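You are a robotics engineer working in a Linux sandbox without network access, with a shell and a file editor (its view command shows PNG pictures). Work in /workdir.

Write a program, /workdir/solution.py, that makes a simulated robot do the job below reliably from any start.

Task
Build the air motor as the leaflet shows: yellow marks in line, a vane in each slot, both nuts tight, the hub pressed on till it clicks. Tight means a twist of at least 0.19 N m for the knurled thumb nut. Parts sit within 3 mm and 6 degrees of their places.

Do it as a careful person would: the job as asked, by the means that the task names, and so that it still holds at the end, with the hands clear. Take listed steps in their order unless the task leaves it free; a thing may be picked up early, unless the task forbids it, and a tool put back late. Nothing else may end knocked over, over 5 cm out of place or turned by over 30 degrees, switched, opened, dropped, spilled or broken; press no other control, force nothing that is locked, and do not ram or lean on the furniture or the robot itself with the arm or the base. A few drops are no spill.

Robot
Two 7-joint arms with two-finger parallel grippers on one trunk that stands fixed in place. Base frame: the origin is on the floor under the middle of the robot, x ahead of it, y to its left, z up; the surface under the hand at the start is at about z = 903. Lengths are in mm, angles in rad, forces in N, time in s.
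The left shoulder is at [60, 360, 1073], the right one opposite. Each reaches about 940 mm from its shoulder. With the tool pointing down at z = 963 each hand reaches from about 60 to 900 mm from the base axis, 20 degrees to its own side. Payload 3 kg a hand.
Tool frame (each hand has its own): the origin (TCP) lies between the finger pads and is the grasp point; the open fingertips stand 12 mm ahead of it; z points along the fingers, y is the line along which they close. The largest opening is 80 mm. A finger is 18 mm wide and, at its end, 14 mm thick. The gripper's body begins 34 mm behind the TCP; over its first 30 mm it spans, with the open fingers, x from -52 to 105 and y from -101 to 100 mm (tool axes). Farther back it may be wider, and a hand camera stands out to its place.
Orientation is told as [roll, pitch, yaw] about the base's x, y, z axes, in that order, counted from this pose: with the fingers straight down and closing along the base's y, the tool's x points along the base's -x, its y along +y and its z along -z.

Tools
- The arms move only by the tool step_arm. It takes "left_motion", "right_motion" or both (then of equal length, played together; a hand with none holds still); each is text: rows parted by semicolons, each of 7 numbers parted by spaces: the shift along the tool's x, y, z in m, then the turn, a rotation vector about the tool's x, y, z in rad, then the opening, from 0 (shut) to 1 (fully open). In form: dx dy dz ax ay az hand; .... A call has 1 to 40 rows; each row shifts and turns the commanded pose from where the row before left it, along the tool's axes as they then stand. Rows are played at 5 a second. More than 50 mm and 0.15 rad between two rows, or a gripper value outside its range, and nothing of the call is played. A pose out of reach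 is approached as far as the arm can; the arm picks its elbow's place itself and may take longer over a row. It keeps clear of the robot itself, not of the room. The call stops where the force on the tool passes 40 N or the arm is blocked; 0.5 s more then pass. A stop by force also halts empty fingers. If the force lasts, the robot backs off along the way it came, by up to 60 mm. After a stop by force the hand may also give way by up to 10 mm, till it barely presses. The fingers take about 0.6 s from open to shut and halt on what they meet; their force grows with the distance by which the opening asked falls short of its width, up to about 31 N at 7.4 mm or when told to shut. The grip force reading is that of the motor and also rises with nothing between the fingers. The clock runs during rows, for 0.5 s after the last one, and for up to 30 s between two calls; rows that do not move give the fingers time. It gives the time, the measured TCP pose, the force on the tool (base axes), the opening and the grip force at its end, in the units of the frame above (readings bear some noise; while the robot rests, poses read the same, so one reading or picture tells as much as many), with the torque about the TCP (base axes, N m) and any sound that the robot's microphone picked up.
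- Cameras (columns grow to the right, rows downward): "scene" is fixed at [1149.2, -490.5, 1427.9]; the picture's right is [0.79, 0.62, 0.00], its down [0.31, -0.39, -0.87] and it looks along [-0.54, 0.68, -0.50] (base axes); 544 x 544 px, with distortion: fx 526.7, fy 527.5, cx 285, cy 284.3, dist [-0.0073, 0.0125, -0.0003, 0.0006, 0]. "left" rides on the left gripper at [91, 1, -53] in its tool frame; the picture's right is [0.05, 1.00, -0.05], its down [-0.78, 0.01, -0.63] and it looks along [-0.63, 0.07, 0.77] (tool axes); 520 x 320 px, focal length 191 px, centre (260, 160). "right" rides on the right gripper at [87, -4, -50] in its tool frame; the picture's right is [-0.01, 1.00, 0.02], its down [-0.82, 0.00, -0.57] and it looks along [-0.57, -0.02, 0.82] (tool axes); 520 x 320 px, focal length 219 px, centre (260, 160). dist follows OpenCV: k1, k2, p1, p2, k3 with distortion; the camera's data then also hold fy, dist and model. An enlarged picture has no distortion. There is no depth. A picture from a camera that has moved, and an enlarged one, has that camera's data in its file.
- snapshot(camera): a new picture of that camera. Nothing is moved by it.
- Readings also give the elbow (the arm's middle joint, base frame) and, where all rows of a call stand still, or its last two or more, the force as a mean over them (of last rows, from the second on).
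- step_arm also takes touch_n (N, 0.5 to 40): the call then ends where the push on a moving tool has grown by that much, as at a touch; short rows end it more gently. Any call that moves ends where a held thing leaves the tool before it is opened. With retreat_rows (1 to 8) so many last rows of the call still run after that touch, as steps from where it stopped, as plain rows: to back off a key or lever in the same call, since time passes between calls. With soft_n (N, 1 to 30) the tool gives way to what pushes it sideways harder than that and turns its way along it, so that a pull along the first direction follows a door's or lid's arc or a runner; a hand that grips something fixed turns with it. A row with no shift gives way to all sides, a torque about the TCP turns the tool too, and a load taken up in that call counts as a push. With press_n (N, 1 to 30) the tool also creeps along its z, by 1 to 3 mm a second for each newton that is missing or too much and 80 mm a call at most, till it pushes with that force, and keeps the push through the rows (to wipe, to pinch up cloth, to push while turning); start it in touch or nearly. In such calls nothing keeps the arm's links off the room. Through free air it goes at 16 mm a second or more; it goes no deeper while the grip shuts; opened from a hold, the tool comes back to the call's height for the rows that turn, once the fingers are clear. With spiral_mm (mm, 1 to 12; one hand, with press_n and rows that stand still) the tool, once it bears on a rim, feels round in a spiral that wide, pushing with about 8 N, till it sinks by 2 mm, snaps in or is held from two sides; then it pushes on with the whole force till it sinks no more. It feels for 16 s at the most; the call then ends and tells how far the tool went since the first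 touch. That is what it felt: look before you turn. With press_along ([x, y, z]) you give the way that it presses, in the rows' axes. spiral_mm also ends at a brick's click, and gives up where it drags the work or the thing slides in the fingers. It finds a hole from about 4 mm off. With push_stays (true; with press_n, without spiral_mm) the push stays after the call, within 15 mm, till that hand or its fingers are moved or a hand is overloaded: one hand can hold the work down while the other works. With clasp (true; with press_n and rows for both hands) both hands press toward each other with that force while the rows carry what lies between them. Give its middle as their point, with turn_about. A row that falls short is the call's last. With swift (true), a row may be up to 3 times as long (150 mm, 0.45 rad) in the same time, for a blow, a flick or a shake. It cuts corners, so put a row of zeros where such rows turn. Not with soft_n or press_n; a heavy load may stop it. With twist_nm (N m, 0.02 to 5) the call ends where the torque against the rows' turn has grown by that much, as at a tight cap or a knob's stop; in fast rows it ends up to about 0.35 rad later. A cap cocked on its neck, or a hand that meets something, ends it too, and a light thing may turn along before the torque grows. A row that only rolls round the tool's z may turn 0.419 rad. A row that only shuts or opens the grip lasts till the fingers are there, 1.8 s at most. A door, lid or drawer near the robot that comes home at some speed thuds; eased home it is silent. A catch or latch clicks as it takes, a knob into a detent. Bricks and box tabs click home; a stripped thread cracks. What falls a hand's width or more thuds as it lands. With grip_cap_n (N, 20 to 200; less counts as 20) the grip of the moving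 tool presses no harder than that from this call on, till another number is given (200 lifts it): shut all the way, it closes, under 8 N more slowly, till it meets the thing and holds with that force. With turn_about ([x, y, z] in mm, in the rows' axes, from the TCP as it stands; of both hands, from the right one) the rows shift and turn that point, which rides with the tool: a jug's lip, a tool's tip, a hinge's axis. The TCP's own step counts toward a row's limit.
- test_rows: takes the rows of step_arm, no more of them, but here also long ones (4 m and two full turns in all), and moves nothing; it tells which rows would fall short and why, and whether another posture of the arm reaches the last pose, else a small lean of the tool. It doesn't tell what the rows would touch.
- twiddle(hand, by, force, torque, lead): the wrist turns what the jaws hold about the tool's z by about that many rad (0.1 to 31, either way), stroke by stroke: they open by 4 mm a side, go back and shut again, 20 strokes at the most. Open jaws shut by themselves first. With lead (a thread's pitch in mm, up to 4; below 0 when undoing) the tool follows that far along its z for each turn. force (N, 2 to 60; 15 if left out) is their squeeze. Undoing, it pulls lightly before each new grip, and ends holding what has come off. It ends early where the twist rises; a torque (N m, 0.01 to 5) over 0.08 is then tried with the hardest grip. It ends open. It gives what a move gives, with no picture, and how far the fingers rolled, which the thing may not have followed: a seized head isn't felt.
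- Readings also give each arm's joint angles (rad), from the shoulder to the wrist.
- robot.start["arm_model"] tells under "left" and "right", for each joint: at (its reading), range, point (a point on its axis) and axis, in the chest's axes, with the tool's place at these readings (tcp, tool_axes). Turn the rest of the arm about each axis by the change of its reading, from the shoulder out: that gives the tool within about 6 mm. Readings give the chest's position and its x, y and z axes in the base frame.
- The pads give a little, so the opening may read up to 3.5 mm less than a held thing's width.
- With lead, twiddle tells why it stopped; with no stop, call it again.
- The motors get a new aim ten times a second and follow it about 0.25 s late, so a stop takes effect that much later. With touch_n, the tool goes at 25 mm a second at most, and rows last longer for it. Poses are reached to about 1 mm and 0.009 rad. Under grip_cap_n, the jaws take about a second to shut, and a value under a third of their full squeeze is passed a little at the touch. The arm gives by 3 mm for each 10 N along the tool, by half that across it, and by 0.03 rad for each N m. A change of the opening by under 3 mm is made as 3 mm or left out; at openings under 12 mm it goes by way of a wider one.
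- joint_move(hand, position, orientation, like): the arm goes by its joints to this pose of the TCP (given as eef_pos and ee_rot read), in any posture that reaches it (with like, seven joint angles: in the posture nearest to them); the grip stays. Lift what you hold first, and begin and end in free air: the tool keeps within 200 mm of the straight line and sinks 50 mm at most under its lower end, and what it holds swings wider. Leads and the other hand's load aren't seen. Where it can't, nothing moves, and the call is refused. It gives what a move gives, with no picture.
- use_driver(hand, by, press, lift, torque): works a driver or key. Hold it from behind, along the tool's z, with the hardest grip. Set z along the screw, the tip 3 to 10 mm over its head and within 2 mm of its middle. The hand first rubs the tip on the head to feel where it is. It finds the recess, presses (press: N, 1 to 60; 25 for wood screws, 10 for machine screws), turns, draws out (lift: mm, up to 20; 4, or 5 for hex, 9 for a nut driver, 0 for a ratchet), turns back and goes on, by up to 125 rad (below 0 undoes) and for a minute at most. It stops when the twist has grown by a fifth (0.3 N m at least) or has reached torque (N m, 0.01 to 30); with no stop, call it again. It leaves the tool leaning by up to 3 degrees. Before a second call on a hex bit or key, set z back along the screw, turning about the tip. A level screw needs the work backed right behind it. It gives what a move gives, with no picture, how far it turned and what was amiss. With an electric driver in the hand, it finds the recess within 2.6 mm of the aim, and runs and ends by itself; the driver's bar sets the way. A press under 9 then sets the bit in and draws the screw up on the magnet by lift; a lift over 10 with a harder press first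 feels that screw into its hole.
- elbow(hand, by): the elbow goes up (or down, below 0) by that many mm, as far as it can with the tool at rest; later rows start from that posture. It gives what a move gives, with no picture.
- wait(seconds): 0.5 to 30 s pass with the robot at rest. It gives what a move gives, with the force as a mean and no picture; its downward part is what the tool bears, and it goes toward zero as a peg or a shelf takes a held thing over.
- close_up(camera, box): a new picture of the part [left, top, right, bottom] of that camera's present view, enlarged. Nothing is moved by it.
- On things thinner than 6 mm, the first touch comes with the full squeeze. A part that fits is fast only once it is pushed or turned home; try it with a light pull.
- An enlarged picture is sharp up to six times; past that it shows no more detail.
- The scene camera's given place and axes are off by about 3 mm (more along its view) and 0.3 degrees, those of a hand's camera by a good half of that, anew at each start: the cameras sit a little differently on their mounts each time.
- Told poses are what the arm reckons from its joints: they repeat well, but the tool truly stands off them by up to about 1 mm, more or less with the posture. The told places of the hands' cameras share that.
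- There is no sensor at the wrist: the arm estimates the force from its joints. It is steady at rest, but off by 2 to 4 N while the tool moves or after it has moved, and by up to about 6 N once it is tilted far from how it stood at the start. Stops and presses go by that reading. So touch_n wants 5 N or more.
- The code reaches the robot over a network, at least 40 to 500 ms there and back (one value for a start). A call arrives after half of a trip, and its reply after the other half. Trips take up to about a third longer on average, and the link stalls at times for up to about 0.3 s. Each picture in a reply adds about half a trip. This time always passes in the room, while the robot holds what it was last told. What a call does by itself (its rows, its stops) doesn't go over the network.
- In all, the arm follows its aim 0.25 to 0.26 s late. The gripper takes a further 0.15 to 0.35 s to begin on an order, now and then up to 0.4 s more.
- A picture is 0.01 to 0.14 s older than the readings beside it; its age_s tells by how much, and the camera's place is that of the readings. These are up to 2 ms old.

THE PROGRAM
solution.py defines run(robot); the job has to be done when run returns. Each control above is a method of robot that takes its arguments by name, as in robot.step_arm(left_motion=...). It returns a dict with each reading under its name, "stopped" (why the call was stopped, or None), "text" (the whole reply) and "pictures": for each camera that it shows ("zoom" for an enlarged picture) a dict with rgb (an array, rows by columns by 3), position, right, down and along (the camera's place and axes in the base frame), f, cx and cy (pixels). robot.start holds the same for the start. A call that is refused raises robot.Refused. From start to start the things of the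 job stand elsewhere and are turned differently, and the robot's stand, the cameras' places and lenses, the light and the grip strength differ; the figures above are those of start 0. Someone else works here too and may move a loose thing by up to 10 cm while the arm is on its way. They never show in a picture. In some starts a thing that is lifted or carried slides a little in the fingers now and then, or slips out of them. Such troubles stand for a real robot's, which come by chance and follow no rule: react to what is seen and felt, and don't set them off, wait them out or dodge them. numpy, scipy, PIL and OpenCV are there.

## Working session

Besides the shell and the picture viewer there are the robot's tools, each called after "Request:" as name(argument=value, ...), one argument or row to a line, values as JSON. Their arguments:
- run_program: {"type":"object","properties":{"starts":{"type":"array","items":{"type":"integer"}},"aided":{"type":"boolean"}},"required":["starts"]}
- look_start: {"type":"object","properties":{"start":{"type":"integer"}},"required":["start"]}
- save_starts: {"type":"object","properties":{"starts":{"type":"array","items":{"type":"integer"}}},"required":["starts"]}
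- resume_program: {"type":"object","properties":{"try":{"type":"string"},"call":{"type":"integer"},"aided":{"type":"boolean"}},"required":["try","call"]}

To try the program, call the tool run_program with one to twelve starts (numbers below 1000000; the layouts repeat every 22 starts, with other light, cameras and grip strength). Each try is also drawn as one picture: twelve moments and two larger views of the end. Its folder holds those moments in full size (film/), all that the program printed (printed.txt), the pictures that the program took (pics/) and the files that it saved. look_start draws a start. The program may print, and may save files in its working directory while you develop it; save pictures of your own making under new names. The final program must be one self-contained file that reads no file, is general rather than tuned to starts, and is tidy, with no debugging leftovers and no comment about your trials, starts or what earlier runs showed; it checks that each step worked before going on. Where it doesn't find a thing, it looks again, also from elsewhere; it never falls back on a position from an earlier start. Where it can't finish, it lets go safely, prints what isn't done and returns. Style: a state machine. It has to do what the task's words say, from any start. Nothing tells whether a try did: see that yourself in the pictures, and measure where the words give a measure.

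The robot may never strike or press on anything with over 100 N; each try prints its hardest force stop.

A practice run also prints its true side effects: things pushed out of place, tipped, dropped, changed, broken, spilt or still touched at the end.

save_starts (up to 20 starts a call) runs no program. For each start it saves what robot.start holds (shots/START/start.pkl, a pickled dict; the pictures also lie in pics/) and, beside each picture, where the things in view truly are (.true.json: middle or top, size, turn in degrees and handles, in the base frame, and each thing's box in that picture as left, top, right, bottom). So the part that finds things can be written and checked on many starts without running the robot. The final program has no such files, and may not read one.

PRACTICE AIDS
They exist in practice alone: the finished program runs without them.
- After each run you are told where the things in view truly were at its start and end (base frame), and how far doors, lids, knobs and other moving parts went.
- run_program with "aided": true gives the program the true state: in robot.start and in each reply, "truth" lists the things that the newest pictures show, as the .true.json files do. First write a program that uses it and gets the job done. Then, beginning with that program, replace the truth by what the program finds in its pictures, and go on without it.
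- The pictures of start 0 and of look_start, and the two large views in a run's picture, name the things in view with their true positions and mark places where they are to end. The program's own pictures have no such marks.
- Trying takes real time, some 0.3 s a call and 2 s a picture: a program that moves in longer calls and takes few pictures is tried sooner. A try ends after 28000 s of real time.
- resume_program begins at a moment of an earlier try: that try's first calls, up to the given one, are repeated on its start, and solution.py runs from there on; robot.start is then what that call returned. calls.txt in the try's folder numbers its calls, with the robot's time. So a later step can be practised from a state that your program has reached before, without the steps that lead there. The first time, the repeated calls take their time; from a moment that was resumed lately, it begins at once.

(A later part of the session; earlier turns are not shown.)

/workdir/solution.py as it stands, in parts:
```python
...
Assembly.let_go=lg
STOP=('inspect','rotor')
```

```bash
cd /workdir && sed -n '/== grasp/,$p' runs/015_start1/log.txt | cut -c1-220; sed -i "s/^STOP=('inspect','rotor')//" solution.py
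```

```text
== grasp (lower bearing) call 48 cpu 9
  #49 70s step l 37r  p[ 400.   449.7 1289.4] F[ 0.1  0.1 -0.4] T[ 0.01  0.02 -0.06] w80.1 q[-0.22  2.08 -0.12] 
  #50 77s step r 27r  p[629.1 -92.9 961.3] F[ 1.1  1.2 -1.6] T[0.1  0.16 0.08] w39.9 q[ 0.24  1.88 -0.15] 
  fit005 grasp ['bearing'] sup 0.95 d[ 0.06 -1.02 -0.15] r[-0.13  0.13 -0.01] at[629.54 -93.9  915.42] tilt 0.3
  #52 80s step r 15r {'touch_n': 8.0} p[629.7 -93.5 926.3] F[ 1.9  0.8 -0.5] T[0.01 0.18 0.25] w39.9 q[ 0.23  1.9  -0.14] 
  #53 82s step r 3r  p[629.6 -93.4 926.3] F[ 1.9  0.8 -0.4] T[0.01 0.18 0.24] w24.9 q[ 0.23  1.9  -0.14] 
  #54 84s step r 7r  p[629.8 -93.8 961.3] F[ 2.   0.6 -2.6] T[-0.14 -0.01  0.09] w24.9 q[ 0.24  1.88 -0.15] 
  fit006 measure_held ['bearing'] sup 0.96 d[-0.45  0.01  0.07] r[ 0.02  0.73 -0.02] at[630.12 -93.46 949.86] tilt 0.5
  fit007 measure_held ['bearing'] sup 0.96 d[-0.45  0.01  0.07] r[ 0.02  0.73 -0.02] at[630.12 -93.46 949.86] tilt 0.5
  fit008 measure_held ['bearing'] sup 0.96 d[-0.76  0.35  0.18] r[ 0.24  0.76 -0.02] at[630.05 -93.53 949.93] tilt 0.5
== carry (lower bearing) call 55 cpu 9
  #56 88s step r 13r  p[ 709.  -236.1  962. ] F[ 1.6  0.5 -0.7] T[-0.01  0.28  0.19] w24.9 q[ 0.16  1.75 -0.44] 
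  fit009 measure_held ['bearing'] sup 0.92 d[-0.19 -0.01  0.14] r[ 0.11 -0.04  0.01] at[ 709.39 -235.56  950.87] tilt 0.0
  fit010 measure_held ['bearing'] sup 0.92 d[-0.19 -0.01  0.14] r[ 0.11 -0.04  0.01] at[ 709.39 -235.56  950.87] tilt 0.0
== insert (lower bearing) call 57 cpu 9
  fit011 sight_motor ['base'] sup 0.79 d[ 0.06  0.2  -0.3 ] r[-0.    0.   -0.11] at[ 708.98 -235.42  951.98] tilt 0.0
  #59 89s step r 3r  p[ 708.5 -235.2  958.4] F[ 2.3 -0.3 -0.6] T[0.04 0.34 0.05] w24.9 q[ 0.16  1.75 -0.44] 
  #60 91s step r 4r {'touch_n': 8.0} p[ 708.7 -235.7  949.2] F[ 1.2 -0.5 -1. ] T[0.   0.26 0.08] w24.9 q[ 0.16  1.76 -0.44] 
LEFT lower bearing 0.062448480010516505
  #61 92s step r 2r  p[ 708.8 -235.7  949. ] F[ 1.2 -0.5 -0.8] T[0.   0.26 0.08] w33.0 q[ 0.16  1.76 -0.44] 
  #62 94s step r 8r  p[ 708.5 -235.8  994. ] F[ 1.4  0.  -0.9] T[0.13 0.   0.14] w33.0 q[ 0.16  1.72 -0.45] 
== press (lower bearing) call 62 cpu 10
  #63 96s step r 7r  p[ 709.3 -235.7  982.4] F[ 1.6 -0.5 -0.3] T[0.1  0.05 0.14] w15.9 q[ 0.16  1.72 -0.44] 
  #64 99s step r 12r {'touch_n': 8.0} p[ 709.2 -234.7  952.6] F[ 0.6  0.2 -0.5] T[ 0.13 -0.13  0.04] w15.9 q[ 0.15  1.74 -0.44] stopped in row 12 (right hand): touch
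  #65 101s step r 4r {'touch_n': 8.0} p[ 709.3 -234.6  952.4] F[0.6 0.5 0.1] T[ 0.19 -0.25  0.1 ] w15.9 q[ 0.15  1.74 -0.44] stopped in row 4 (right hand): touch
TOUCHED 4.893554014789629
  #66 105s step r 17r {'touch_n': 30} p[ 709.7 -234.7  947.5] F[-5.9 -1.6 21.3] T[0.05 0.02 0.13] w15.9 q[ 0.15  1.75 -0.43] 
PRESSED -0.006445985210348226
  #67 107s step r 8r  p[ 709.  -235.4  980.7] F[ 1.   0.3 -1.5] T[-0.06  0.03  0.15] w15.9 q[ 0.16  1.72 -0.44] 
== check (lower bearing) call 67 cpu 10
  fit012 check ['bearing'] sup 0.94 d[ 0.67  0.23 -0.26] r[-0.34  0.07  0.09] at[ 708.64 -236.19  932.48] tilt 0.4
CHECK lower bearing 0.937233099930524 [-0.34 -0.8   0.74] 0.35162131857497364
== inspect (rotor) call 68 cpu 10
```

Request:
run_program(
  starts=[1,10,18,0,3,5,7,13,15,16,21],
  aided=true,
)

```text
start 1: the program ran to its end; ended at 426 s after 229 calls; force stops 0; side effects: none; picture: runs/016_start1/film.png
truly, at the start (base frame, mm): ball bearing middle [630.0, -93.0, 915.0], turned -101.0 degrees; ball bearing middle [643.0, -27.0, 915.0], turned -101.0 degrees; slotted rotor middle [804.0, -77.0, 942.0], turned 20.0 degrees; red motor cylinder middle [793.0, -8.0, 924.0], turned 24.0 degrees; rotor vane middle [594.0, -153.0, 923.0], turned 79.0 degrees; rotor vane middle [595.0, -181.0, 923.0], turned 72.0 degrees; rotor vane middle [602.0, -236.0, 923.0], turned 79.0 degrees; rotor vane middle [571.0, -293.0, 923.0], turned 92.0 degrees; motor end plate middle [697.0, -422.0, 918.0], turned -101.0 degrees; knurled thumb nut middle [588.0, -444.0, 912.0], turned -173.0 degrees; knurled thumb nut middle [544.0, -408.0, 912.0], turned -28.0 degrees; orange drive hub middle [743.0, -119.0, 915.0], turned -143.0 degrees; motor leaflet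 middle [777.0, 297.0, 1026.0], turned -101.0 degrees; vice jaw middle [465.0, -635.0, 962.0], slid to 0.0 (shut 0.0, open 80.0); vice screw bar middle [391.0, -621.0, 939.0], turned to 0.0 degrees (shut 0.0, open 200.0); pipe plug middle [882.0, 51.0, 899.0], turned -43.0 degrees
truly, at the end (base frame, mm): ball bearing middle [708.0, -235.0, 931.0], turned -101.0 degrees; ball bearing middle [706.0, -232.0, 1007.0], turned -131.0 degrees; slotted rotor middle [708.0, -235.0, 972.0], turned -102.0 degrees; red motor cylinder middle [707.0, -234.0, 954.0], turned -102.0 degrees; rotor vane middle [705.0, -250.0, 954.0], turned -102.0 degrees; rotor vane middle [695.0, -233.0, 954.0], turned 168.0 degrees; rotor vane middle [711.0, -222.0, 954.0], turned -102.0 degrees; rotor vane middle [722.0, -239.0, 954.0], turned -13.0 degrees; motor end plate middle [707.0, -234.0, 985.0], turned -102.0 degrees; knurled thumb nut middle [588.0, -444.0, 912.0], turned -173.0 degrees; knurled thumb nut middle [544.0, -408.0, 912.0], turned -28.0 degrees; orange drive hub middle [744.0, -121.0, 915.0], turned -55.0 degrees; air motor base middle [707.0, -234.0, 952.0], turned -102.0 degrees; motor kit board middle [681.0, -229.0, 904.0], turned -101.0 degrees; open-ended two-port block middle [926.0, -185.0, 906.0], turned -97.0 degrees; short air tube middle [904.0, -258.0, 899.0], turned 73.0 degrees
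truly, parts that move: vice jaw slides from 0 (shut) to 80 (open) mm: 0 at the start, 0 to 0 on the way, 0 at the end; vice screw bar turns from 0 (shut) to 200 (open) degrees: 0 at the start, 0 to 0 on the way, 0 at the end
todo 4 calls 229 cpu 26 MB 179

start 10: the program ran to its end; ended at 485 s after 240 calls; force stops 0; side effects: none; picture: runs/016_start10/film.png
truly, at the start (base frame, mm): ball bearing middle [608.0, 8.0, 914.0], turned -89.0 degrees; ball bearing middle [606.0, 76.0, 914.0], turned -168.0 degrees; slotted rotor middle [611.0, 143.0, 941.0], turned 73.0 degrees; red motor cylinder middle [733.0, 110.0, 922.0], turned -86.0 degrees; rotor vane middle [585.0, -55.0, 922.0], turned 83.0 degrees; rotor vane middle [600.0, -76.0, 922.0], turned -92.0 degrees; rotor vane middle [585.0, -145.0, 922.0], turned 81.0 degrees; rotor vane middle [599.0, -195.0, 922.0], turned 88.0 degrees; motor end plate middle [745.0, -301.0, 917.0], turned -61.0 degrees; knurled thumb nut middle [651.0, -258.0, 911.0], turned -156.0 degrees; knurled thumb nut middle [719.0, -364.0, 911.0], turned -13.0 degrees; orange drive hub middle [843.0, -265.0, 902.0], turned -118.0 degrees; motor leaflet middle [643.0, 421.0, 1024.0], turned -90.0 degrees; pipe plug middle [841.0, 110.0, 897.0], turned -21.0 degrees; pipe plug middle [851.0, 159.0, 897.0], turned -64.0 degrees; vice jaw middle [564.0, -558.0, 960.0], slid to 0.0 (shut 0.0, open 80.0)
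truly, at the end (base frame, mm): ball bearing middle [716.0, -114.0, 930.0], turned -79.0 degrees; ball bearing middle [715.0, -113.0, 1009.0], turned -177.0 degrees; slotted rotor middle [717.0, -115.0, 971.0], turned -71.0 degrees; red motor cylinder middle [716.0, -114.0, 953.0], turned -89.0 degrees; rotor vane middle [722.0, -128.0, 953.0], turned -71.0 degrees; rotor vane middle [705.0, -120.0, 953.0], turned 19.0 degrees; rotor vane middle [713.0, -101.0, 953.0], turned 109.0 degrees; rotor vane middle [730.0, -111.0, 953.0], turned 20.0 degrees; motor end plate middle [716.0, -114.0, 985.0], turned 91.0 degrees; knurled thumb nut middle [651.0, -258.0, 911.0], turned -156.0 degrees; knurled thumb nut middle [719.0, -364.0, 911.0], turned -13.0 degrees; orange drive hub middle [843.0, -265.0, 902.0], turned -118.0 degrees; air motor base middle [716.0, -114.0, 951.0], turned -89.0 degrees; motor kit board middle [688.0, -115.0, 903.0], turned -89.0 degrees; pipe plug middle [841.0, 110.0, 897.0], turned -21.0 degrees; short air tube middle [912.0, -95.0, 897.0], turned 85.0 degrees
truly, parts that move: vice jaw slides from 0 (shut) to 80 (open) mm: 0 at the start, 0 to 0 on the way, 0 at the end; vice screw bar turns from 0 (shut) to 200 (open) degrees: 0 at the start, 0 to 0 on the way, 0 at the end
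todo 4 calls 240 cpu 27 MB 179

start 18: the program ran to its end; ended at 188 s after 107 calls; force stops 0; side effects: none; picture: runs/016_start18/film.png
truly, at the start (base frame, mm): ball bearing middle [627.0, -61.0, 922.0], turned -94.0 degrees; ball bearing middle [631.0, 8.0, 922.0], turned -94.0 degrees; slotted rotor middle [644.0, 70.0, 950.0], turned -94.0 degrees; red motor cylinder middle [806.0, -13.0, 931.0], turned -56.0 degrees; rotor vane middle [618.0, -100.0, 931.0], turned 74.0 degrees; rotor vane middle [606.0, -190.0, 931.0], turned 85.0 degrees; rotor vane middle [623.0, -230.0, 931.0], turned 91.0 degrees; rotor vane middle [619.0, -279.0, 931.0], turned 97.0 degrees; motor end plate middle [750.0, -373.0, 924.0], turned -89.0 degrees; knurled thumb nut middle [818.0, -348.0, 910.0], turned -43.0 degrees; knurled thumb nut middle [579.0, -231.0, 919.0], turned 90.0 degrees; orange drive hub middle [587.0, -123.0, 922.0], turned 62.0 degrees; vice jaw middle [535.0, -625.0, 969.0], slid to 0.0 (shut 0.0, open 80.0); vice screw bar middle [460.0, -620.0, 946.0], turned to 0.0 degrees (shut 0.0, open 200.0); motor leaflet middle [721.0, 364.0, 1032.0], turned -93.0 degrees
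truly, at the end (base frame, mm): ball bearing middle [727.0, -196.0, 939.0], turned -84.0 degrees; ball bearing middle [631.0, 8.0, 922.0], turned -94.0 degrees; slotted rotor middle [727.0, -196.0, 975.0], turned -123.0 degrees; red motor cylinder middle [772.0, -95.0, 943.0], turned -51.0 degrees; rotor vane middle [618.0, -100.0, 931.0], turned 74.0 degrees; rotor vane middle [606.0, -190.0, 931.0], turned 85.0 degrees; rotor vane middle [623.0, -230.0, 931.0], turned 91.0 degrees; rotor vane middle [619.0, -279.0, 931.0], turned 97.0 degrees; motor end plate middle [750.0, -373.0, 924.0], turned -89.0 degrees; knurled thumb nut middle [818.0, -348.0, 910.0], turned -43.0 degrees; knurled thumb nut middle [579.0, -231.0, 919.0], turned 90.0 degrees; orange drive hub middle [589.0, -122.0, 922.0], turned 24.0 degrees; pipe plug middle [855.0, 102.0, 905.0], turned -88.0 degrees; pipe plug middle [917.0, 54.0, 905.0], turned -4.0 degrees; pipe plug middle [904.0, 131.0, 905.0], turned -69.0 degrees; air motor base middle [727.0, -197.0, 960.0], turned -94.0 degrees
truly, parts that move: vice jaw slides from 0 (shut) to 80 (open) mm: 0 at the start, 0 to 0 on the way, 0 at the end; vice screw bar turns from 0 (shut) to 200 (open) degrees: 0 at the start, 0 to 0 on the way, 0 at the end
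todo 10 calls 107 cpu 13 MB 178

start 0: the program ran to its end; ended at 122 s after 77 calls; force stops 0; side effects: none; picture: runs/016_start0/film.png
truly, at the start (base frame, mm): ball bearing middle [606.0, 150.0, 924.0], turned -91.0 degrees; ball bearing middle [607.0, 215.0, 924.0], turned -91.0 degrees; slotted rotor middle [853.0, 79.0, 922.0], turned 138.0 degrees; red motor cylinder middle [705.0, 268.0, 933.0], turned 13.0 degrees; rotor vane middle [597.0, 108.0, 932.0], turned 106.0 degrees; rotor vane middle [597.0, 68.0, 932.0], turned 82.0 degrees; rotor vane middle [618.0, 29.0, 932.0], turned 104.0 degrees; rotor vane middle [612.0, -16.0, 932.0], turned 84.0 degrees; motor end plate middle [737.0, -138.0, 926.0], turned -37.0 degrees; knurled thumb nut middle [572.0, 78.0, 922.0], turned 76.0 degrees; knurled thumb nut middle [553.0, -21.0, 911.0], turned -24.0 degrees; orange drive hub middle [747.0, 181.0, 924.0], turned 39.0 degrees; vice jaw middle [537.0, -409.0, 972.0], slid to 0.0 (shut 0.0, open 80.0); air motor base middle [706.0, 28.0, 960.0], turned -91.0 degrees; vice screw bar middle [462.0, -408.0, 949.0], turned to 0.0 degrees (shut 0.0, open 200.0); motor kit board middle [678.0, 29.0, 914.0], turned -91.0 degrees
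truly, at the end (base frame, mm): ball bearing middle [707.0, 28.0, 940.0], turned -179.0 degrees; ball bearing middle [607.0, 215.0, 924.0], turned -91.0 degrees; slotted rotor middle [865.0, 134.0, 922.0], turned 30.0 degrees; red motor cylinder middle [705.0, 268.0, 933.0], turned 13.0 degrees; rotor vane middle [597.0, 108.0, 932.0], turned 106.0 degrees; rotor vane middle [597.0, 68.0, 932.0], turned 82.0 degrees; rotor vane middle [618.0, 29.0, 932.0], turned 104.0 degrees; rotor vane middle [612.0, -16.0, 932.0], turned 84.0 degrees; motor end plate middle [737.0, -138.0, 926.0], turned -37.0 degrees; knurled thumb nut middle [572.0, 78.0, 922.0], turned 76.0 degrees; knurled thumb nut middle [553.0, -21.0, 911.0], turned -24.0 degrees; orange drive hub middle [749.0, 181.0, 924.0], turned 11.0 degrees; short air tube middle [903.0, 40.0, 909.0], turned 83.0 degrees; air motor base middle [706.0, 28.0, 960.0], turned -91.0 degrees; long air tube middle [943.0, 3.0, 909.0], turned 88.0 degrees; motor kit board middle [678.0, 29.0, 914.0], turned -91.0 degrees
truly, parts that move: vice jaw slides from 0 (shut) to 80 (open) mm: 0 at the start, 0 to 0 on the way, 0 at the end; vice screw bar turns from 0 (shut) to 200 (open) degrees: 0 at the start, 0 to 0 on the way, 0 at the end
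todo 11 calls 77 cpu 14 MB 179

start 3: the program ran to its end; ended at 503 s after 249 calls; force stops 0; side effects: none; picture: runs/016_start3/film.png
truly, at the start (base frame, mm): ball bearing middle [662.0, 247.0, 919.0], turned -78.0 degrees; ball bearing middle [648.0, 312.0, 919.0], turned -78.0 degrees; slotted rotor middle [702.0, 354.0, 946.0], turned -46.0 degrees; red motor cylinder middle [811.0, 350.0, 928.0], turned -166.0 degrees; rotor vane middle [664.0, 208.0, 927.0], turned 119.0 degrees; rotor vane middle [675.0, 169.0, 927.0], turned 102.0 degrees; rotor vane middle [705.0, 106.0, 927.0], turned 95.0 degrees; rotor vane middle [683.0, 67.0, 927.0], turned 86.0 degrees; motor end plate middle [852.0, -40.0, 922.0], turned 101.0 degrees; knurled thumb nut middle [666.0, 118.0, 916.0], turned -50.0 degrees; knurled thumb nut middle [749.0, -102.0, 916.0], turned 71.0 degrees; orange drive hub middle [895.0, 15.0, 919.0], turned -22.0 degrees; motor leaflet middle [644.0, 621.0, 1030.0], turned -79.0 degrees; vice jaw middle [716.0, -316.0, 966.0], slid to 0.0 (shut 0.0, open 80.0); vice screw bar middle [642.0, -331.0, 943.0], turned to 0.0 degrees (shut 0.0, open 200.0); motor kit board middle [760.0, 142.0, 908.0], turned -78.0 degrees
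truly, at the end (base frame, mm): ball bearing middle [788.0, 148.0, 935.0], turned -68.0 degrees; ball bearing middle [785.0, 147.0, 1011.0], turned -85.0 degrees; slotted rotor middle [788.0, 148.0, 975.0], turned -164.0 degrees; red motor cylinder middle [788.0, 147.0, 958.0], turned -78.0 degrees; rotor vane middle [793.0, 133.0, 957.0], turned 106.0 degrees; rotor vane middle [776.0, 144.0, 957.0], turned 16.0 degrees; rotor vane middle [785.0, 161.0, 957.0], turned -75.0 degrees; rotor vane middle [803.0, 152.0, 957.0], turned -165.0 degrees; motor end plate middle [788.0, 148.0, 989.0], turned 102.0 degrees; knurled thumb nut middle [666.0, 118.0, 916.0], turned -50.0 degrees; knurled thumb nut middle [749.0, -102.0, 916.0], turned 71.0 degrees; orange drive hub middle [897.0, 16.0, 919.0], turned 34.0 degrees; air motor base middle [788.0, 148.0, 955.0], turned -78.0 degrees; motor kit board middle [760.0, 142.0, 908.0], turned -78.0 degrees; pipe plug middle [899.0, 356.0, 903.0], turned 18.0 degrees; short air tube middle [977.0, 201.0, 903.0], turned 96.0 degrees
truly, parts that move: vice jaw slides from 0 (shut) to 80 (open) mm: 0 at the start, 0 to 0 on the way, 0 at the end; vice screw bar turns from 0 (shut) to 200 (open) degrees: 0 at the start, 0 to 0 on the way, 0 at the end
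todo 4 calls 249 cpu 28 MB 180

start 5: the program ran to its end; ended at 123 s after 76 calls; force stops 0; side effects: none; picture: runs/016_start5/film.png
truly, at the start (base frame, mm): ball bearing middle [675.0, -146.0, 920.0], turned -101.0 degrees; ball bearing middle [688.0, -80.0, 920.0], turned -101.0 degrees; slotted rotor middle [594.0, -405.0, 947.0], turned -32.0 degrees; red motor cylinder middle [901.0, -58.0, 925.0], turned -81.0 degrees; rotor vane middle [647.0, -200.0, 928.0], turned 91.0 degrees; rotor vane middle [636.0, -241.0, 928.0], turned 83.0 degrees; rotor vane middle [634.0, -314.0, 928.0], turned 74.0 degrees; rotor vane middle [651.0, -329.0, 928.0], turned 88.0 degrees; motor end plate middle [751.0, -481.0, 920.0], turned 19.0 degrees; knurled thumb nut middle [595.0, -485.0, 917.0], turned -149.0 degrees; knurled thumb nut middle [710.0, -563.0, 908.0], turned -153.0 degrees; orange drive hub middle [576.0, -308.0, 909.0], turned 176.0 degrees; vice screw bar middle [436.0, -674.0, 944.0], turned to 0.0 degrees (shut 0.0, open 200.0); vice jaw middle [509.0, -688.0, 967.0], slid to 0.0 (shut 0.0, open 80.0); motor kit board middle [726.0, -282.0, 909.0], turned -101.0 degrees; air motor base middle [754.0, -288.0, 957.0], turned -101.0 degrees
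truly, at the end (base frame, mm): ball bearing middle [755.0, -288.0, 936.0], turned -80.0 degrees; ball bearing middle [688.0, -80.0, 920.0], turned -101.0 degrees; slotted rotor middle [648.0, -445.0, 929.0], turned -124.0 degrees; red motor cylinder middle [901.0, -58.0, 925.0], turned -81.0 degrees; rotor vane middle [647.0, -200.0, 928.0], turned 91.0 degrees; rotor vane middle [636.0, -241.0, 928.0], turned 83.0 degrees; rotor vane middle [634.0, -314.0, 928.0], turned 74.0 degrees; rotor vane middle [651.0, -329.0, 928.0], turned 88.0 degrees; motor end plate middle [751.0, -481.0, 920.0], turned 19.0 degrees; knurled thumb nut middle [596.0, -485.0, 917.0], turned -149.0 degrees; knurled thumb nut middle [710.0, -563.0, 908.0], turned -153.0 degrees; orange drive hub middle [576.0, -308.0, 909.0], turned 176.0 degrees; motor kit board middle [726.0, -282.0, 909.0], turned -101.0 degrees; air motor base middle [754.0, -288.0, 957.0], turned -101.0 degrees; vice jaw middle [509.0, -688.0, 967.0], slid to 0.0 (shut 0.0, open 80.0); vice screw bar middle [436.0, -674.0, 944.0], turned to 0.0 degrees (shut 0.0, open 200.0)
truly, parts that move: vice screw bar turns from 0 (shut) to 200 (open) degrees: 0 at the start, 0 to 0 on the way, 0 at the end; vice jaw slides from 0 (shut) to 80 (open) mm: 0 at the start, 0 to 0 on the way, 0 at the end
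todo 11 calls 76 cpu 13 MB 182

start 7: the program ran to its end; ended at 180 s after 92 calls; force stops 1, the hardest at 65 N; side effects: none; picture: runs/016_start7/film.png
truly, at the start (base frame, mm): ball bearing middle [657.0, -56.0, 916.0], turned -93.0 degrees; ball bearing middle [661.0, 11.0, 916.0], turned -93.0 degrees; slotted rotor middle [767.0, -48.0, 943.0], turned 76.0 degrees; red motor cylinder middle [813.0, 64.0, 924.0], turned -5.0 degrees; rotor vane middle [645.0, -103.0, 924.0], turned 71.0 degrees; rotor vane middle [631.0, -146.0, 924.0], turned 68.0 degrees; rotor vane middle [636.0, -193.0, 924.0], turned 73.0 degrees; rotor vane middle [625.0, -263.0, 924.0], turned 89.0 degrees; motor end plate middle [783.0, -362.0, 919.0], turned -108.0 degrees; knurled thumb nut middle [841.0, -435.0, 902.0], turned 15.0 degrees; knurled thumb nut middle [855.0, -216.0, 905.0], turned 89.0 degrees; orange drive hub middle [619.0, -430.0, 916.0], turned 108.0 degrees; motor leaflet middle [725.0, 332.0, 1027.0], turned -92.0 degrees; vice screw bar middle [491.0, -611.0, 940.0], turned to 0.0 degrees (shut 0.0, open 200.0); vice jaw middle [566.0, -615.0, 963.0], slid to 0.0 (shut 0.0, open 80.0); pipe plug middle [906.0, 117.0, 899.0], turned -34.0 degrees
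truly, at the end (base frame, mm): ball bearing middle [755.0, -185.0, 932.0], turned -83.0 degrees; ball bearing middle [661.0, 11.0, 916.0], turned -93.0 degrees; slotted rotor middle [755.0, -185.0, 966.0], turned 66.0 degrees; red motor cylinder middle [813.0, 62.0, 924.0], turned -3.0 degrees; rotor vane middle [645.0, -103.0, 924.0], turned 71.0 degrees; rotor vane middle [631.0, -146.0, 924.0], turned 68.0 degrees; rotor vane middle [636.0, -193.0, 924.0], turned 73.0 degrees; rotor vane middle [625.0, -263.0, 924.0], turned 89.0 degrees; motor end plate middle [783.0, -362.0, 919.0], turned -108.0 degrees; knurled thumb nut middle [841.0, -435.0, 902.0], turned 15.0 degrees; knurled thumb nut middle [855.0, -216.0, 905.0], turned 89.0 degrees; orange drive hub middle [621.0, -429.0, 916.0], turned 21.0 degrees; pipe plug middle [913.0, 25.0, 899.0], turned -92.0 degrees; pipe plug middle [906.0, 117.0, 899.0], turned -34.0 degrees; pipe plug middle [967.0, 67.0, 899.0], turned -54.0 degrees; thread locker cap middle [1004.0, 135.0, 999.0], turned -66.0 degrees
truly, parts that move: vice screw bar turns from 0 (shut) to 200 (open) degrees: 0 at the start, 0 to 0 on the way, 0 at the end; vice jaw slides from 0 (shut) to 80 (open) mm: 0 at the start, 0 to 0 on the way, 0 at the end
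todo 10 calls 92 cpu 15 MB 178

start 13: the program did not end by itself; ended at 22574 s after 13410 calls; force stops 0; side effects: none; picture: runs/016_start13/film.png
truly, at the start (base frame, mm): ball bearing middle [677.0, 143.0, 916.0], turned -81.0 degrees; ball bearing middle [667.0, 209.0, 916.0], turned -132.0 degrees; slotted rotor middle [843.0, 251.0, 943.0], turned -60.0 degrees; red motor cylinder middle [722.0, 275.0, 925.0], turned -161.0 degrees; rotor vane middle [698.0, 98.0, 924.0], turned 87.0 degrees; rotor vane middle [678.0, 36.0, 924.0], turned 111.0 degrees; rotor vane middle [710.0, 14.0, 924.0], turned 89.0 degrees; rotor vane middle [712.0, -20.0, 924.0], turned 89.0 degrees; motor end plate middle [855.0, -145.0, 919.0], turned 106.0 degrees; knurled thumb nut middle [803.0, 170.0, 913.0], turned -5.0 degrees; knurled thumb nut middle [732.0, -217.0, 913.0], turned -104.0 degrees; orange drive hub middle [652.0, -101.0, 905.0], turned -169.0 degrees; vice jaw middle [703.0, -421.0, 963.0], slid to 0.0 (shut 0.0, open 80.0); vice screw bar middle [629.0, -433.0, 940.0], turned to 0.0 degrees (shut 0.0, open 200.0); motor kit board middle [770.0, 34.0, 905.0], turned -81.0 degrees; motor leaflet middle [682.0, 577.0, 1027.0], turned -78.0 degrees
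truly, at the end (base frame, mm): ball bearing middle [728.0, -168.0, 910.0], turned 102.0 degrees; ball bearing middle [670.0, 208.0, 916.0], turned -131.0 degrees; slotted rotor middle [845.0, 252.0, 943.0], turned -60.0 degrees; red motor cylinder middle [724.0, 275.0, 925.0], turned -160.0 degrees; rotor vane middle [701.0, 98.0, 924.0], turned 87.0 degrees; rotor vane middle [682.0, 36.0, 924.0], turned 112.0 degrees; rotor vane middle [714.0, 15.0, 924.0], turned 90.0 degrees; rotor vane middle [717.0, -20.0, 924.0], turned 89.0 degrees; motor end plate middle [861.0, -143.0, 919.0], turned 107.0 degrees; knurled thumb nut middle [806.0, 171.0, 913.0], turned -4.0 degrees; knurled thumb nut middle [739.0, -217.0, 913.0], turned -103.0 degrees; orange drive hub middle [652.0, -101.0, 905.0], turned -169.0 degrees; motor kit board middle [774.0, 35.0, 905.0], turned -81.0 degrees; air motor base middle [802.0, 39.0, 952.0], turned -81.0 degrees; vice jaw middle [703.0, -421.0, 963.0], slid to 0.0 (shut 0.0, open 80.0); vice screw bar middle [629.0, -433.0, 940.0], turned to 0.0 degrees (shut 0.0, open 200.0)
truly, parts that move: vice jaw slides from 0 (shut) to 80 (open) mm: 0 at the start, 0 to 0 on the way, 0 at the end; vice screw bar turns from 0 (shut) to 200 (open) degrees: 0 at the start, 0 to 0 on the way, 0 at the end

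start 15: the program ran to its end; ended at 339 s after 169 calls; force stops 0; side effects: none; picture: runs/016_start15/film.png
truly, at the start (base frame, mm): ball bearing middle [713.0, -93.0, 912.0], turned -100.0 degrees; ball bearing middle [725.0, -27.0, 912.0], turned -100.0 degrees; slotted rotor middle [782.0, -50.0, 939.0], turned -116.0 degrees; red motor cylinder middle [875.0, -91.0, 921.0], turned 3.0 degrees; rotor vane middle [677.0, -150.0, 920.0], turned 89.0 degrees; rotor vane middle [714.0, -178.0, 920.0], turned 64.0 degrees; rotor vane middle [672.0, -242.0, 920.0], turned 90.0 degrees; rotor vane middle [669.0, -293.0, 920.0], turned 84.0 degrees; motor end plate middle [785.0, -419.0, 916.0], turned -100.0 degrees; knurled thumb nut middle [712.0, -324.0, 909.0], turned -167.0 degrees; knurled thumb nut middle [686.0, -448.0, 909.0], turned 83.0 degrees; orange drive hub middle [678.0, -496.0, 901.0], turned 172.0 degrees; vice screw bar middle [481.0, -623.0, 936.0], turned to 0.0 degrees (shut 0.0, open 200.0); vice jaw middle [555.0, -637.0, 959.0], slid to 0.0 (shut 0.0, open 80.0)
truly, at the end (base frame, mm): ball bearing middle [794.0, -232.0, 928.0], turned -78.0 degrees; ball bearing middle [725.0, -27.0, 912.0], turned -100.0 degrees; slotted rotor middle [794.0, -233.0, 962.0], turned 80.0 degrees; red motor cylinder middle [794.0, -233.0, 951.0], turned -100.0 degrees; rotor vane middle [780.0, -230.0, 951.0], turned 173.0 degrees; rotor vane middle [792.0, -246.0, 951.0], turned -97.0 degrees; rotor vane middle [718.0, -246.0, 920.0], turned 63.0 degrees; rotor vane middle [669.0, -293.0, 920.0], turned 84.0 degrees; motor end plate middle [785.0, -419.0, 916.0], turned -100.0 degrees; knurled thumb nut middle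 [713.0, -324.0, 909.0], turned -167.0 degrees; knurled thumb nut middle [686.0, -448.0, 909.0], turned 83.0 degrees; orange drive hub middle [678.0, -496.0, 901.0], turned 172.0 degrees; motor kit board middle [766.0, -227.0, 901.0], turned -100.0 degrees; air motor base middle [794.0, -232.0, 949.0], turned -100.0 degrees; short air tube middle [990.0, -253.0, 896.0], turned 74.0 degrees; vice jaw middle [555.0, -637.0, 959.0], slid to 0.0 (shut 0.0, open 80.0)
truly, parts that move: vice screw bar turns from 0 (shut) to 200 (open) degrees: 0 at the start, 0 to 0 on the way, 0 at the end; vice jaw slides from 0 (shut) to 80 (open) mm: 0 at the start, 0 to 0 on the way, 0 at the end
todo 7 calls 169 cpu 21 MB 179

start 16: the program ran to its end; ended at 120 s after 64 calls; force stops 0; side effects: none; picture: runs/016_start16/film.png
truly, at the start (base frame, mm): ball bearing middle [683.0, -26.0, 930.0], turned -27.0 degrees; ball bearing middle [687.0, 41.0, 930.0], turned -93.0 degrees; slotted rotor middle [938.0, 21.0, 927.0], turned -94.0 degrees; red motor cylinder middle [790.0, 57.0, 939.0], turned -118.0 degrees; rotor vane middle [652.0, -84.0, 938.0], turned 98.0 degrees; rotor vane middle [669.0, -114.0, 938.0], turned 90.0 degrees; rotor vane middle [661.0, -158.0, 938.0], turned 70.0 degrees; rotor vane middle [654.0, -222.0, 938.0], turned 73.0 degrees; motor end plate middle [797.0, -368.0, 932.0], turned 93.0 degrees; knurled thumb nut middle [805.0, -264.0, 927.0], turned -75.0 degrees; knurled thumb nut middle [763.0, -440.0, 916.0], turned -102.0 degrees; orange drive hub middle [913.0, -161.0, 918.0], turned -130.0 degrees; vice jaw middle [592.0, -587.0, 977.0], slid to 0.0 (shut 0.0, open 80.0); vice screw bar middle [517.0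, -583.0, 954.0], turned to 0.0 degrees (shut 0.0, open 200.0); motor leaflet middle [762.0, 397.0, 1040.0], turned -92.0 degrees; air motor base middle [782.0, -157.0, 967.0], turned -93.0 degrees
truly, at the end (base frame, mm): ball bearing middle [712.0, -79.0, 933.0], turned -97.0 degrees; ball bearing middle [687.0, 41.0, 930.0], turned -93.0 degrees; slotted rotor middle [938.0, 21.0, 927.0], turned -94.0 degrees; red motor cylinder middle [790.0, 57.0, 939.0], turned -118.0 degrees; rotor vane middle [652.0, -84.0, 938.0], turned 98.0 degrees; rotor vane middle [669.0, -114.0, 938.0], turned 90.0 degrees; rotor vane middle [661.0, -158.0, 938.0], turned 70.0 degrees; rotor vane middle [654.0, -222.0, 938.0], turned 73.0 degrees; motor end plate middle [797.0, -368.0, 932.0], turned 93.0 degrees; knurled thumb nut middle [805.0, -264.0, 927.0], turned -75.0 degrees; knurled thumb nut middle [763.0, -440.0, 916.0], turned -102.0 degrees; orange drive hub middle [913.0, -161.0, 918.0], turned -130.0 degrees; motor kit board middle [753.0, -156.0, 919.0], turned -93.0 degrees; air motor base middle [782.0, -157.0, 967.0], turned -93.0 degrees; pipe plug middle [917.0, 114.0, 913.0], turned -98.0 degrees; pipe plug middle [971.0, 67.0, 913.0], turned -43.0 degrees
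truly, parts that move: vice jaw slides from 0 (shut) to 80 (open) mm: 0 at the start, 0 to 0 on the way, 0 at the end; vice screw bar turns from 0 (shut) to 200 (open) degrees: 0 at the start, 0 to 0 on the way, 0 at the end
todo 12 calls 64 cpu 9 MB 178

start 21: the program ran to its end; ended at 199 s after 121 calls; force stops 0; side effects: none; picture: runs/016_start21/film.png
truly, at the start (base frame, mm): ball bearing middle [589.0, 204.0, 913.0], turned -85.0 degrees; ball bearing middle [583.0, 272.0, 913.0], turned -85.0 degrees; slotted rotor middle [792.0, 65.0, 941.0], turned -94.0 degrees; red motor cylinder middle [736.0, 293.0, 922.0], turned -144.0 degrees; rotor vane middle [598.0, 173.0, 921.0], turned 100.0 degrees; rotor vane middle [572.0, 110.0, 921.0], turned 114.0 degrees; rotor vane middle [590.0, 70.0, 921.0], turned 104.0 degrees; rotor vane middle [612.0, 39.0, 921.0], turned 105.0 degrees; motor end plate middle [742.0, -75.0, 915.0], turned -126.0 degrees; knurled thumb nut middle [815.0, -4.0, 899.0], turned -92.0 degrees; knurled thumb nut middle [603.0, -39.0, 910.0], turned 62.0 degrees; orange drive hub middle [775.0, -192.0, 901.0], turned -68.0 degrees; vice jaw middle [582.0, -364.0, 960.0], slid to 0.0 (shut 0.0, open 80.0); vice screw bar middle [507.0, -371.0, 937.0], turned to 0.0 degrees (shut 0.0, open 200.0); motor leaflet middle [612.0, 610.0, 1024.0], turned -84.0 degrees; air motor base middle [706.0, 88.0, 951.0], turned -85.0 degrees
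truly, at the end (base frame, mm): ball bearing middle [706.0, 88.0, 930.0], turned -106.0 degrees; ball bearing middle [583.0, 272.0, 913.0], turned -85.0 degrees; slotted rotor middle [706.0, 88.0, 965.0], turned -85.0 degrees; red motor cylinder middle [706.0, 89.0, 953.0], turned -85.0 degrees; rotor vane middle [635.0, 183.0, 905.0], turned -90.0 degrees; rotor vane middle [573.0, 110.0, 921.0], turned 114.0 degrees; rotor vane middle [590.0, 70.0, 921.0], turned 104.0 degrees; rotor vane middle [612.0, 39.0, 921.0], turned 105.0 degrees; motor end plate middle [743.0, -75.0, 915.0], turned -126.0 degrees; knurled thumb nut middle [815.0, -4.0, 899.0], turned -92.0 degrees; knurled thumb nut middle [603.0, -39.0, 910.0], turned 62.0 degrees; orange drive hub middle [775.0, -192.0, 901.0], turned -68.0 degrees; air motor base middle [706.0, 88.0, 951.0], turned -85.0 degrees; motor kit board middle [677.0, 86.0, 902.0], turned -85.0 degrees; pipe plug middle [803.0, 381.0, 896.0], turned -44.0 degrees; pipe plug middle [856.0, 362.0, 896.0], turned -51.0 degrees
truly, parts that move: vice jaw slides from 0 (shut) to 80 (open) mm: 0 at the start, 0 to 0 on the way, 0 at the end; vice screw bar turns from 0 (shut) to 200 (open) degrees: 0 at the start, 0 to 0 on the way, 0 at the end
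todo 9 calls 121 cpu 17 MB 179
```

```bash
cd /workdir; df -h /workdir | tail -1; du -sh runs/016_start13; for n in 1 10 18 0 3 5 7 15 16 21; do echo "--- $n"; grep -v "^  #\|^  fit\|^==\|  plan" runs/016_start$n/log.txt | sed -E 's/([0-9]\.[0-9]{2})[0-9]+/\1/g' | cut -c1-150 | tr '\n' '|'; echo; done; grep "plan\|==" runs/016_start13/log.txt | head -24 | cut -c1-200
```

```text
/dev/vda        252G  7.0G   75G   9% /
4.6G	runs/016_start13
--- 1
LEFT lower bearing 0.66|TOUCHED 5.23|PRESSED 0.23|CHECK lower bearing 0.95 [-0.6  -0.73  1.2 ] 0.46|LEFT rotor 0.03|CHECK rotor 0.82 [ 0.93  0.15 -0.24] 0.23|LEFT cylinder 0.31|CHECK cylinder 0.93 [ 0.42 -0.72  0.18] 0.48|LEFT vane 1 -0.15|CHECK vane 1 0.0 [-1. -1. -2.] 0.20|LEFT vane 2 0.16|CHECK vane 2 0.0 [-1. -1. -2.] 0.18|LEFT vane 3 -0.24|CHECK vane 3 0.66 [ 0.04 -0.12  1.1 ] 0.40|LEFT vane 4 -0.17|CHECK vane 4 0.0 [-1. -1. -2.] 0.17|LEFT end plate 0.25|CHECK end plate 0.92 [-0.24 -0.31  0.28] 0.28|LEFT upper bearing 16.33|LEFT upper bearing 13.73|upper bearing: it did not go in|upper bearing: the right arm was stopped in row 5 (right hand): the held thing left the tool; the commanded pose is now the measured one|
--- 10
LEFT lower bearing 0.06|TOUCHED 6.70|PRESSED 0.80|CHECK lower bearing 0.94 [-0.33 -0.55  1.39] 0.28|LEFT rotor 0.14|CHECK rotor 0.76 [0.93 0.22 0.28] 0.37|LEFT cylinder 0.40|CHECK cylinder 0.92 [0.01 0.29 0.67] 0.25|LEFT vane 1 0.68|CHECK vane 1 0.0 [-1. -1. -2.] 0.02|LEFT vane 2 -0.21|CHECK vane 2 0.0 [-1. -1. -2.] 0.02|LEFT vane 3 0.07|CHECK vane 3 0.0 [-1. -1. -2.] 0.04|LEFT vane 4 0.68|CHECK vane 4 0.0 [-1. -1. -2.] 0.00|LEFT end plate 0.66|CHECK end plate 0.95 [-0.2   0.18  0.55] 0.19|LEFT upper bearing 17.30|LEFT upper bearing 15.90|upper bearing: it did not go in|upper bearing: the right arm was stopped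 in row 5 (right hand): the held thing left the tool; the commanded pose is now the measured one|
--- 18
LEFT lower bearing 1.76|TOUCHED 7.04|PRESSED 1.74|CHECK lower bearing 0.89 [-0.09 -0.13  1.32] 0.58|LEFT rotor 0.91|CHECK rotor 0.72 [0.15 0.1  0.62] 0.57|cylinder: the right arm was stopped in row 9 (right hand): the held thing left the tool; the commanded pose is now the measured one|cylinder: it is not where it was|
--- 0
LEFT lower bearing -0.11|TOUCHED 4.90|PRESSED 0.70|CHECK lower bearing 0.88 [-0.64 -0.64  2.11] 1.05|rotor: it is not where it was|rotor: it is not where it was|
--- 3
LEFT lower bearing -0.38|TOUCHED 6.49|PRESSED 1.09|CHECK lower bearing 0.88 [-0.64  0.59  1.51] 0.18|LEFT rotor 0.38|CHECK rotor 0.74 [ 0.96 -0.44 -0.6 ] 0.42|LEFT cylinder 0.42|CHECK cylinder 0.84 [0.59 0.13 0.48] 0.18|LEFT vane 1 0.63|CHECK vane 1 0.0 [-1. -1. -2.] 0.26|LEFT vane 2 0.47|CHECK vane 2 0.0 [-1. -1. -2.] 0.13|LEFT vane 3 0.28|CHECK vane 3 0.0 [-1. -1. -2.] 0.07|LEFT vane 4 0.32|CHECK vane 4 0.0 [-1. -1. -2.] 0.07|LEFT end plate 0.54|CHECK end plate 0.93 [ 0.11 -0.65  0.73] 0.40|LEFT upper bearing 13.35|LEFT upper bearing 12.15|upper bearing: it did not go in|upper bearing: the left arm was stopped in row 5 (left hand): the held thing left the tool; the commanded pose is now the measured one|
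--- 5
LEFT lower bearing 0.16|TOUCHED 4.56|PRESSED -0.13|CHECK lower bearing 0.95 [-0.42 -0.82  1.11] 0.30|rotor: it is not where it was|rotor: it is not where it was|
--- 7
LEFT lower bearing 1.00|TOUCHED 5.41|PRESSED 0.11|CHECK lower bearing 0.94 [-0.55 -0.99  1.35] 0.32|LEFT rotor 0.57|CHECK rotor 0.68 [ 0.54  0.01 -0.37] 0.08|cylinder: the left arm was stopped in row 30 (left hand): the force on the tool passed its limit at 65 N (the readings are from after the stop); the c|cylinder: no hand can take it to its place|
--- 15
LEFT lower bearing 0.39|TOUCHED 5.01|PRESSED 0.61|CHECK lower bearing 0.91 [-0.75 -0.62  1.37] 0.35|LEFT rotor 0.55|CHECK rotor 0.73 [ 0.81 -0.13 -0.1 ] 0.25|LEFT cylinder 0.91|CHECK cylinder 0.94 [ 0.01 -0.94  0.37] 0.27|LEFT vane 1 -0.12|CHECK vane 1 0.0 [-1. -1. -2.] 0.17|LEFT vane 2 0.32|CHECK vane 2 0.0 [-1. -1. -2.] 0.11|vane 3: the right arm was stopped in row 7 (right hand): the held thing left the tool; the commanded pose is now the measured one|vane 3: it is not where it was|
--- 16
lower bearing: the right arm was stopped in row 6 (right hand): the held thing left the tool; the commanded pose is now the measured one|lower bearing: it is not where it was|
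--- 21
LEFT lower bearing -0.32|TOUCHED 3.04|PRESSED -0.45|CHECK lower bearing 0.94 [-0.62  0.55  0.32] 0.37|LEFT rotor 0.37|CHECK rotor 0.79 [ 0.73 -0.15 -1.14] 0.61|LEFT cylinder -0.22|CHECK cylinder 0.90 [-0.09  0.   -0.49] 0.14|vane 1: the left arm was stopped in row 5 (left hand): the held thing left the tool; the commanded pose is now the measured one|vane 1: it is not where it was|
== rise (lower bearing) call 0 cpu 0
== find_base (lower bearing) call 4 cpu 1
== survey (lower bearing) call 13 cpu 6
== inspect (lower bearing) call 44 cpu 7
== plan (lower bearing) call 48 cpu 8
  plan 0.3s None
  plan 0.4s left cost 3.62 grip 0.55 at[-6.2   0.   15.41] z[ 0.38  0.   -0.92] pick 0.55 z[ 0.37 -0.01 -0.93] x[-0.93  0.   -0.37]
  plan 0.3s left cost 0.28 grip 0.00 at[-0.    0.   14.81] z[ 0.  0. -1.] pick 0.07 z[-0.02 -0.01 -1.  ] x[-0.86  0.51  0.01]
  plan 0.3s right cost 0.26 grip 0.00 at[-1.2   0.   14.73] z[ 0.13  0.   -0.99] pick 0.11 z[ 0.05  0.1  -0.99] x[-0.51 -0.86 -0.11]
== grasp (lower bearing) call 48 cpu 9
== carry (lower bearing) call 54 cpu 10
== set_down (lower bearing) call 56 cpu 10
== inspect (lower bearing) call 59 cpu 10
== plan (lower bearing) call 63 cpu 11
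  plan 0.3s None
  plan 0.6s left cost 3.65 grip 0.55 at[-6.2   0.   15.41] z[ 0.38  0.   -0.92] pick 0.58 z[ 0.15 -0.33 -0.93] x[-0.39  0.84 -0.37]
  plan 0.9s left cost 1.26 grip 0.00 at[ 2.38  0.   14.49] z[-0.26  0.   -0.97] pick 0.75 z[ 0.21 -0.14 -0.97] x[ 0.79 -0.56  0.25]
  plan 0.2s right cost 0.03 grip 0.00 at[-0.    0.   14.81] z[ 0.  0. -1.] pick 0.02 z[-0.01  0.01 -1.  ] x[-0.82 -0.57 -0.  ]
== grasp (lower bearing) call 63 cpu 13
== carry (lower bearing) call 69 cpu 13
== set_down (lower bearing) call 71 cpu 14
== inspect (lower bearing) call 74 cpu 14
== plan (lower bearing) call 78 cpu 14
  plan 0.2s None
```

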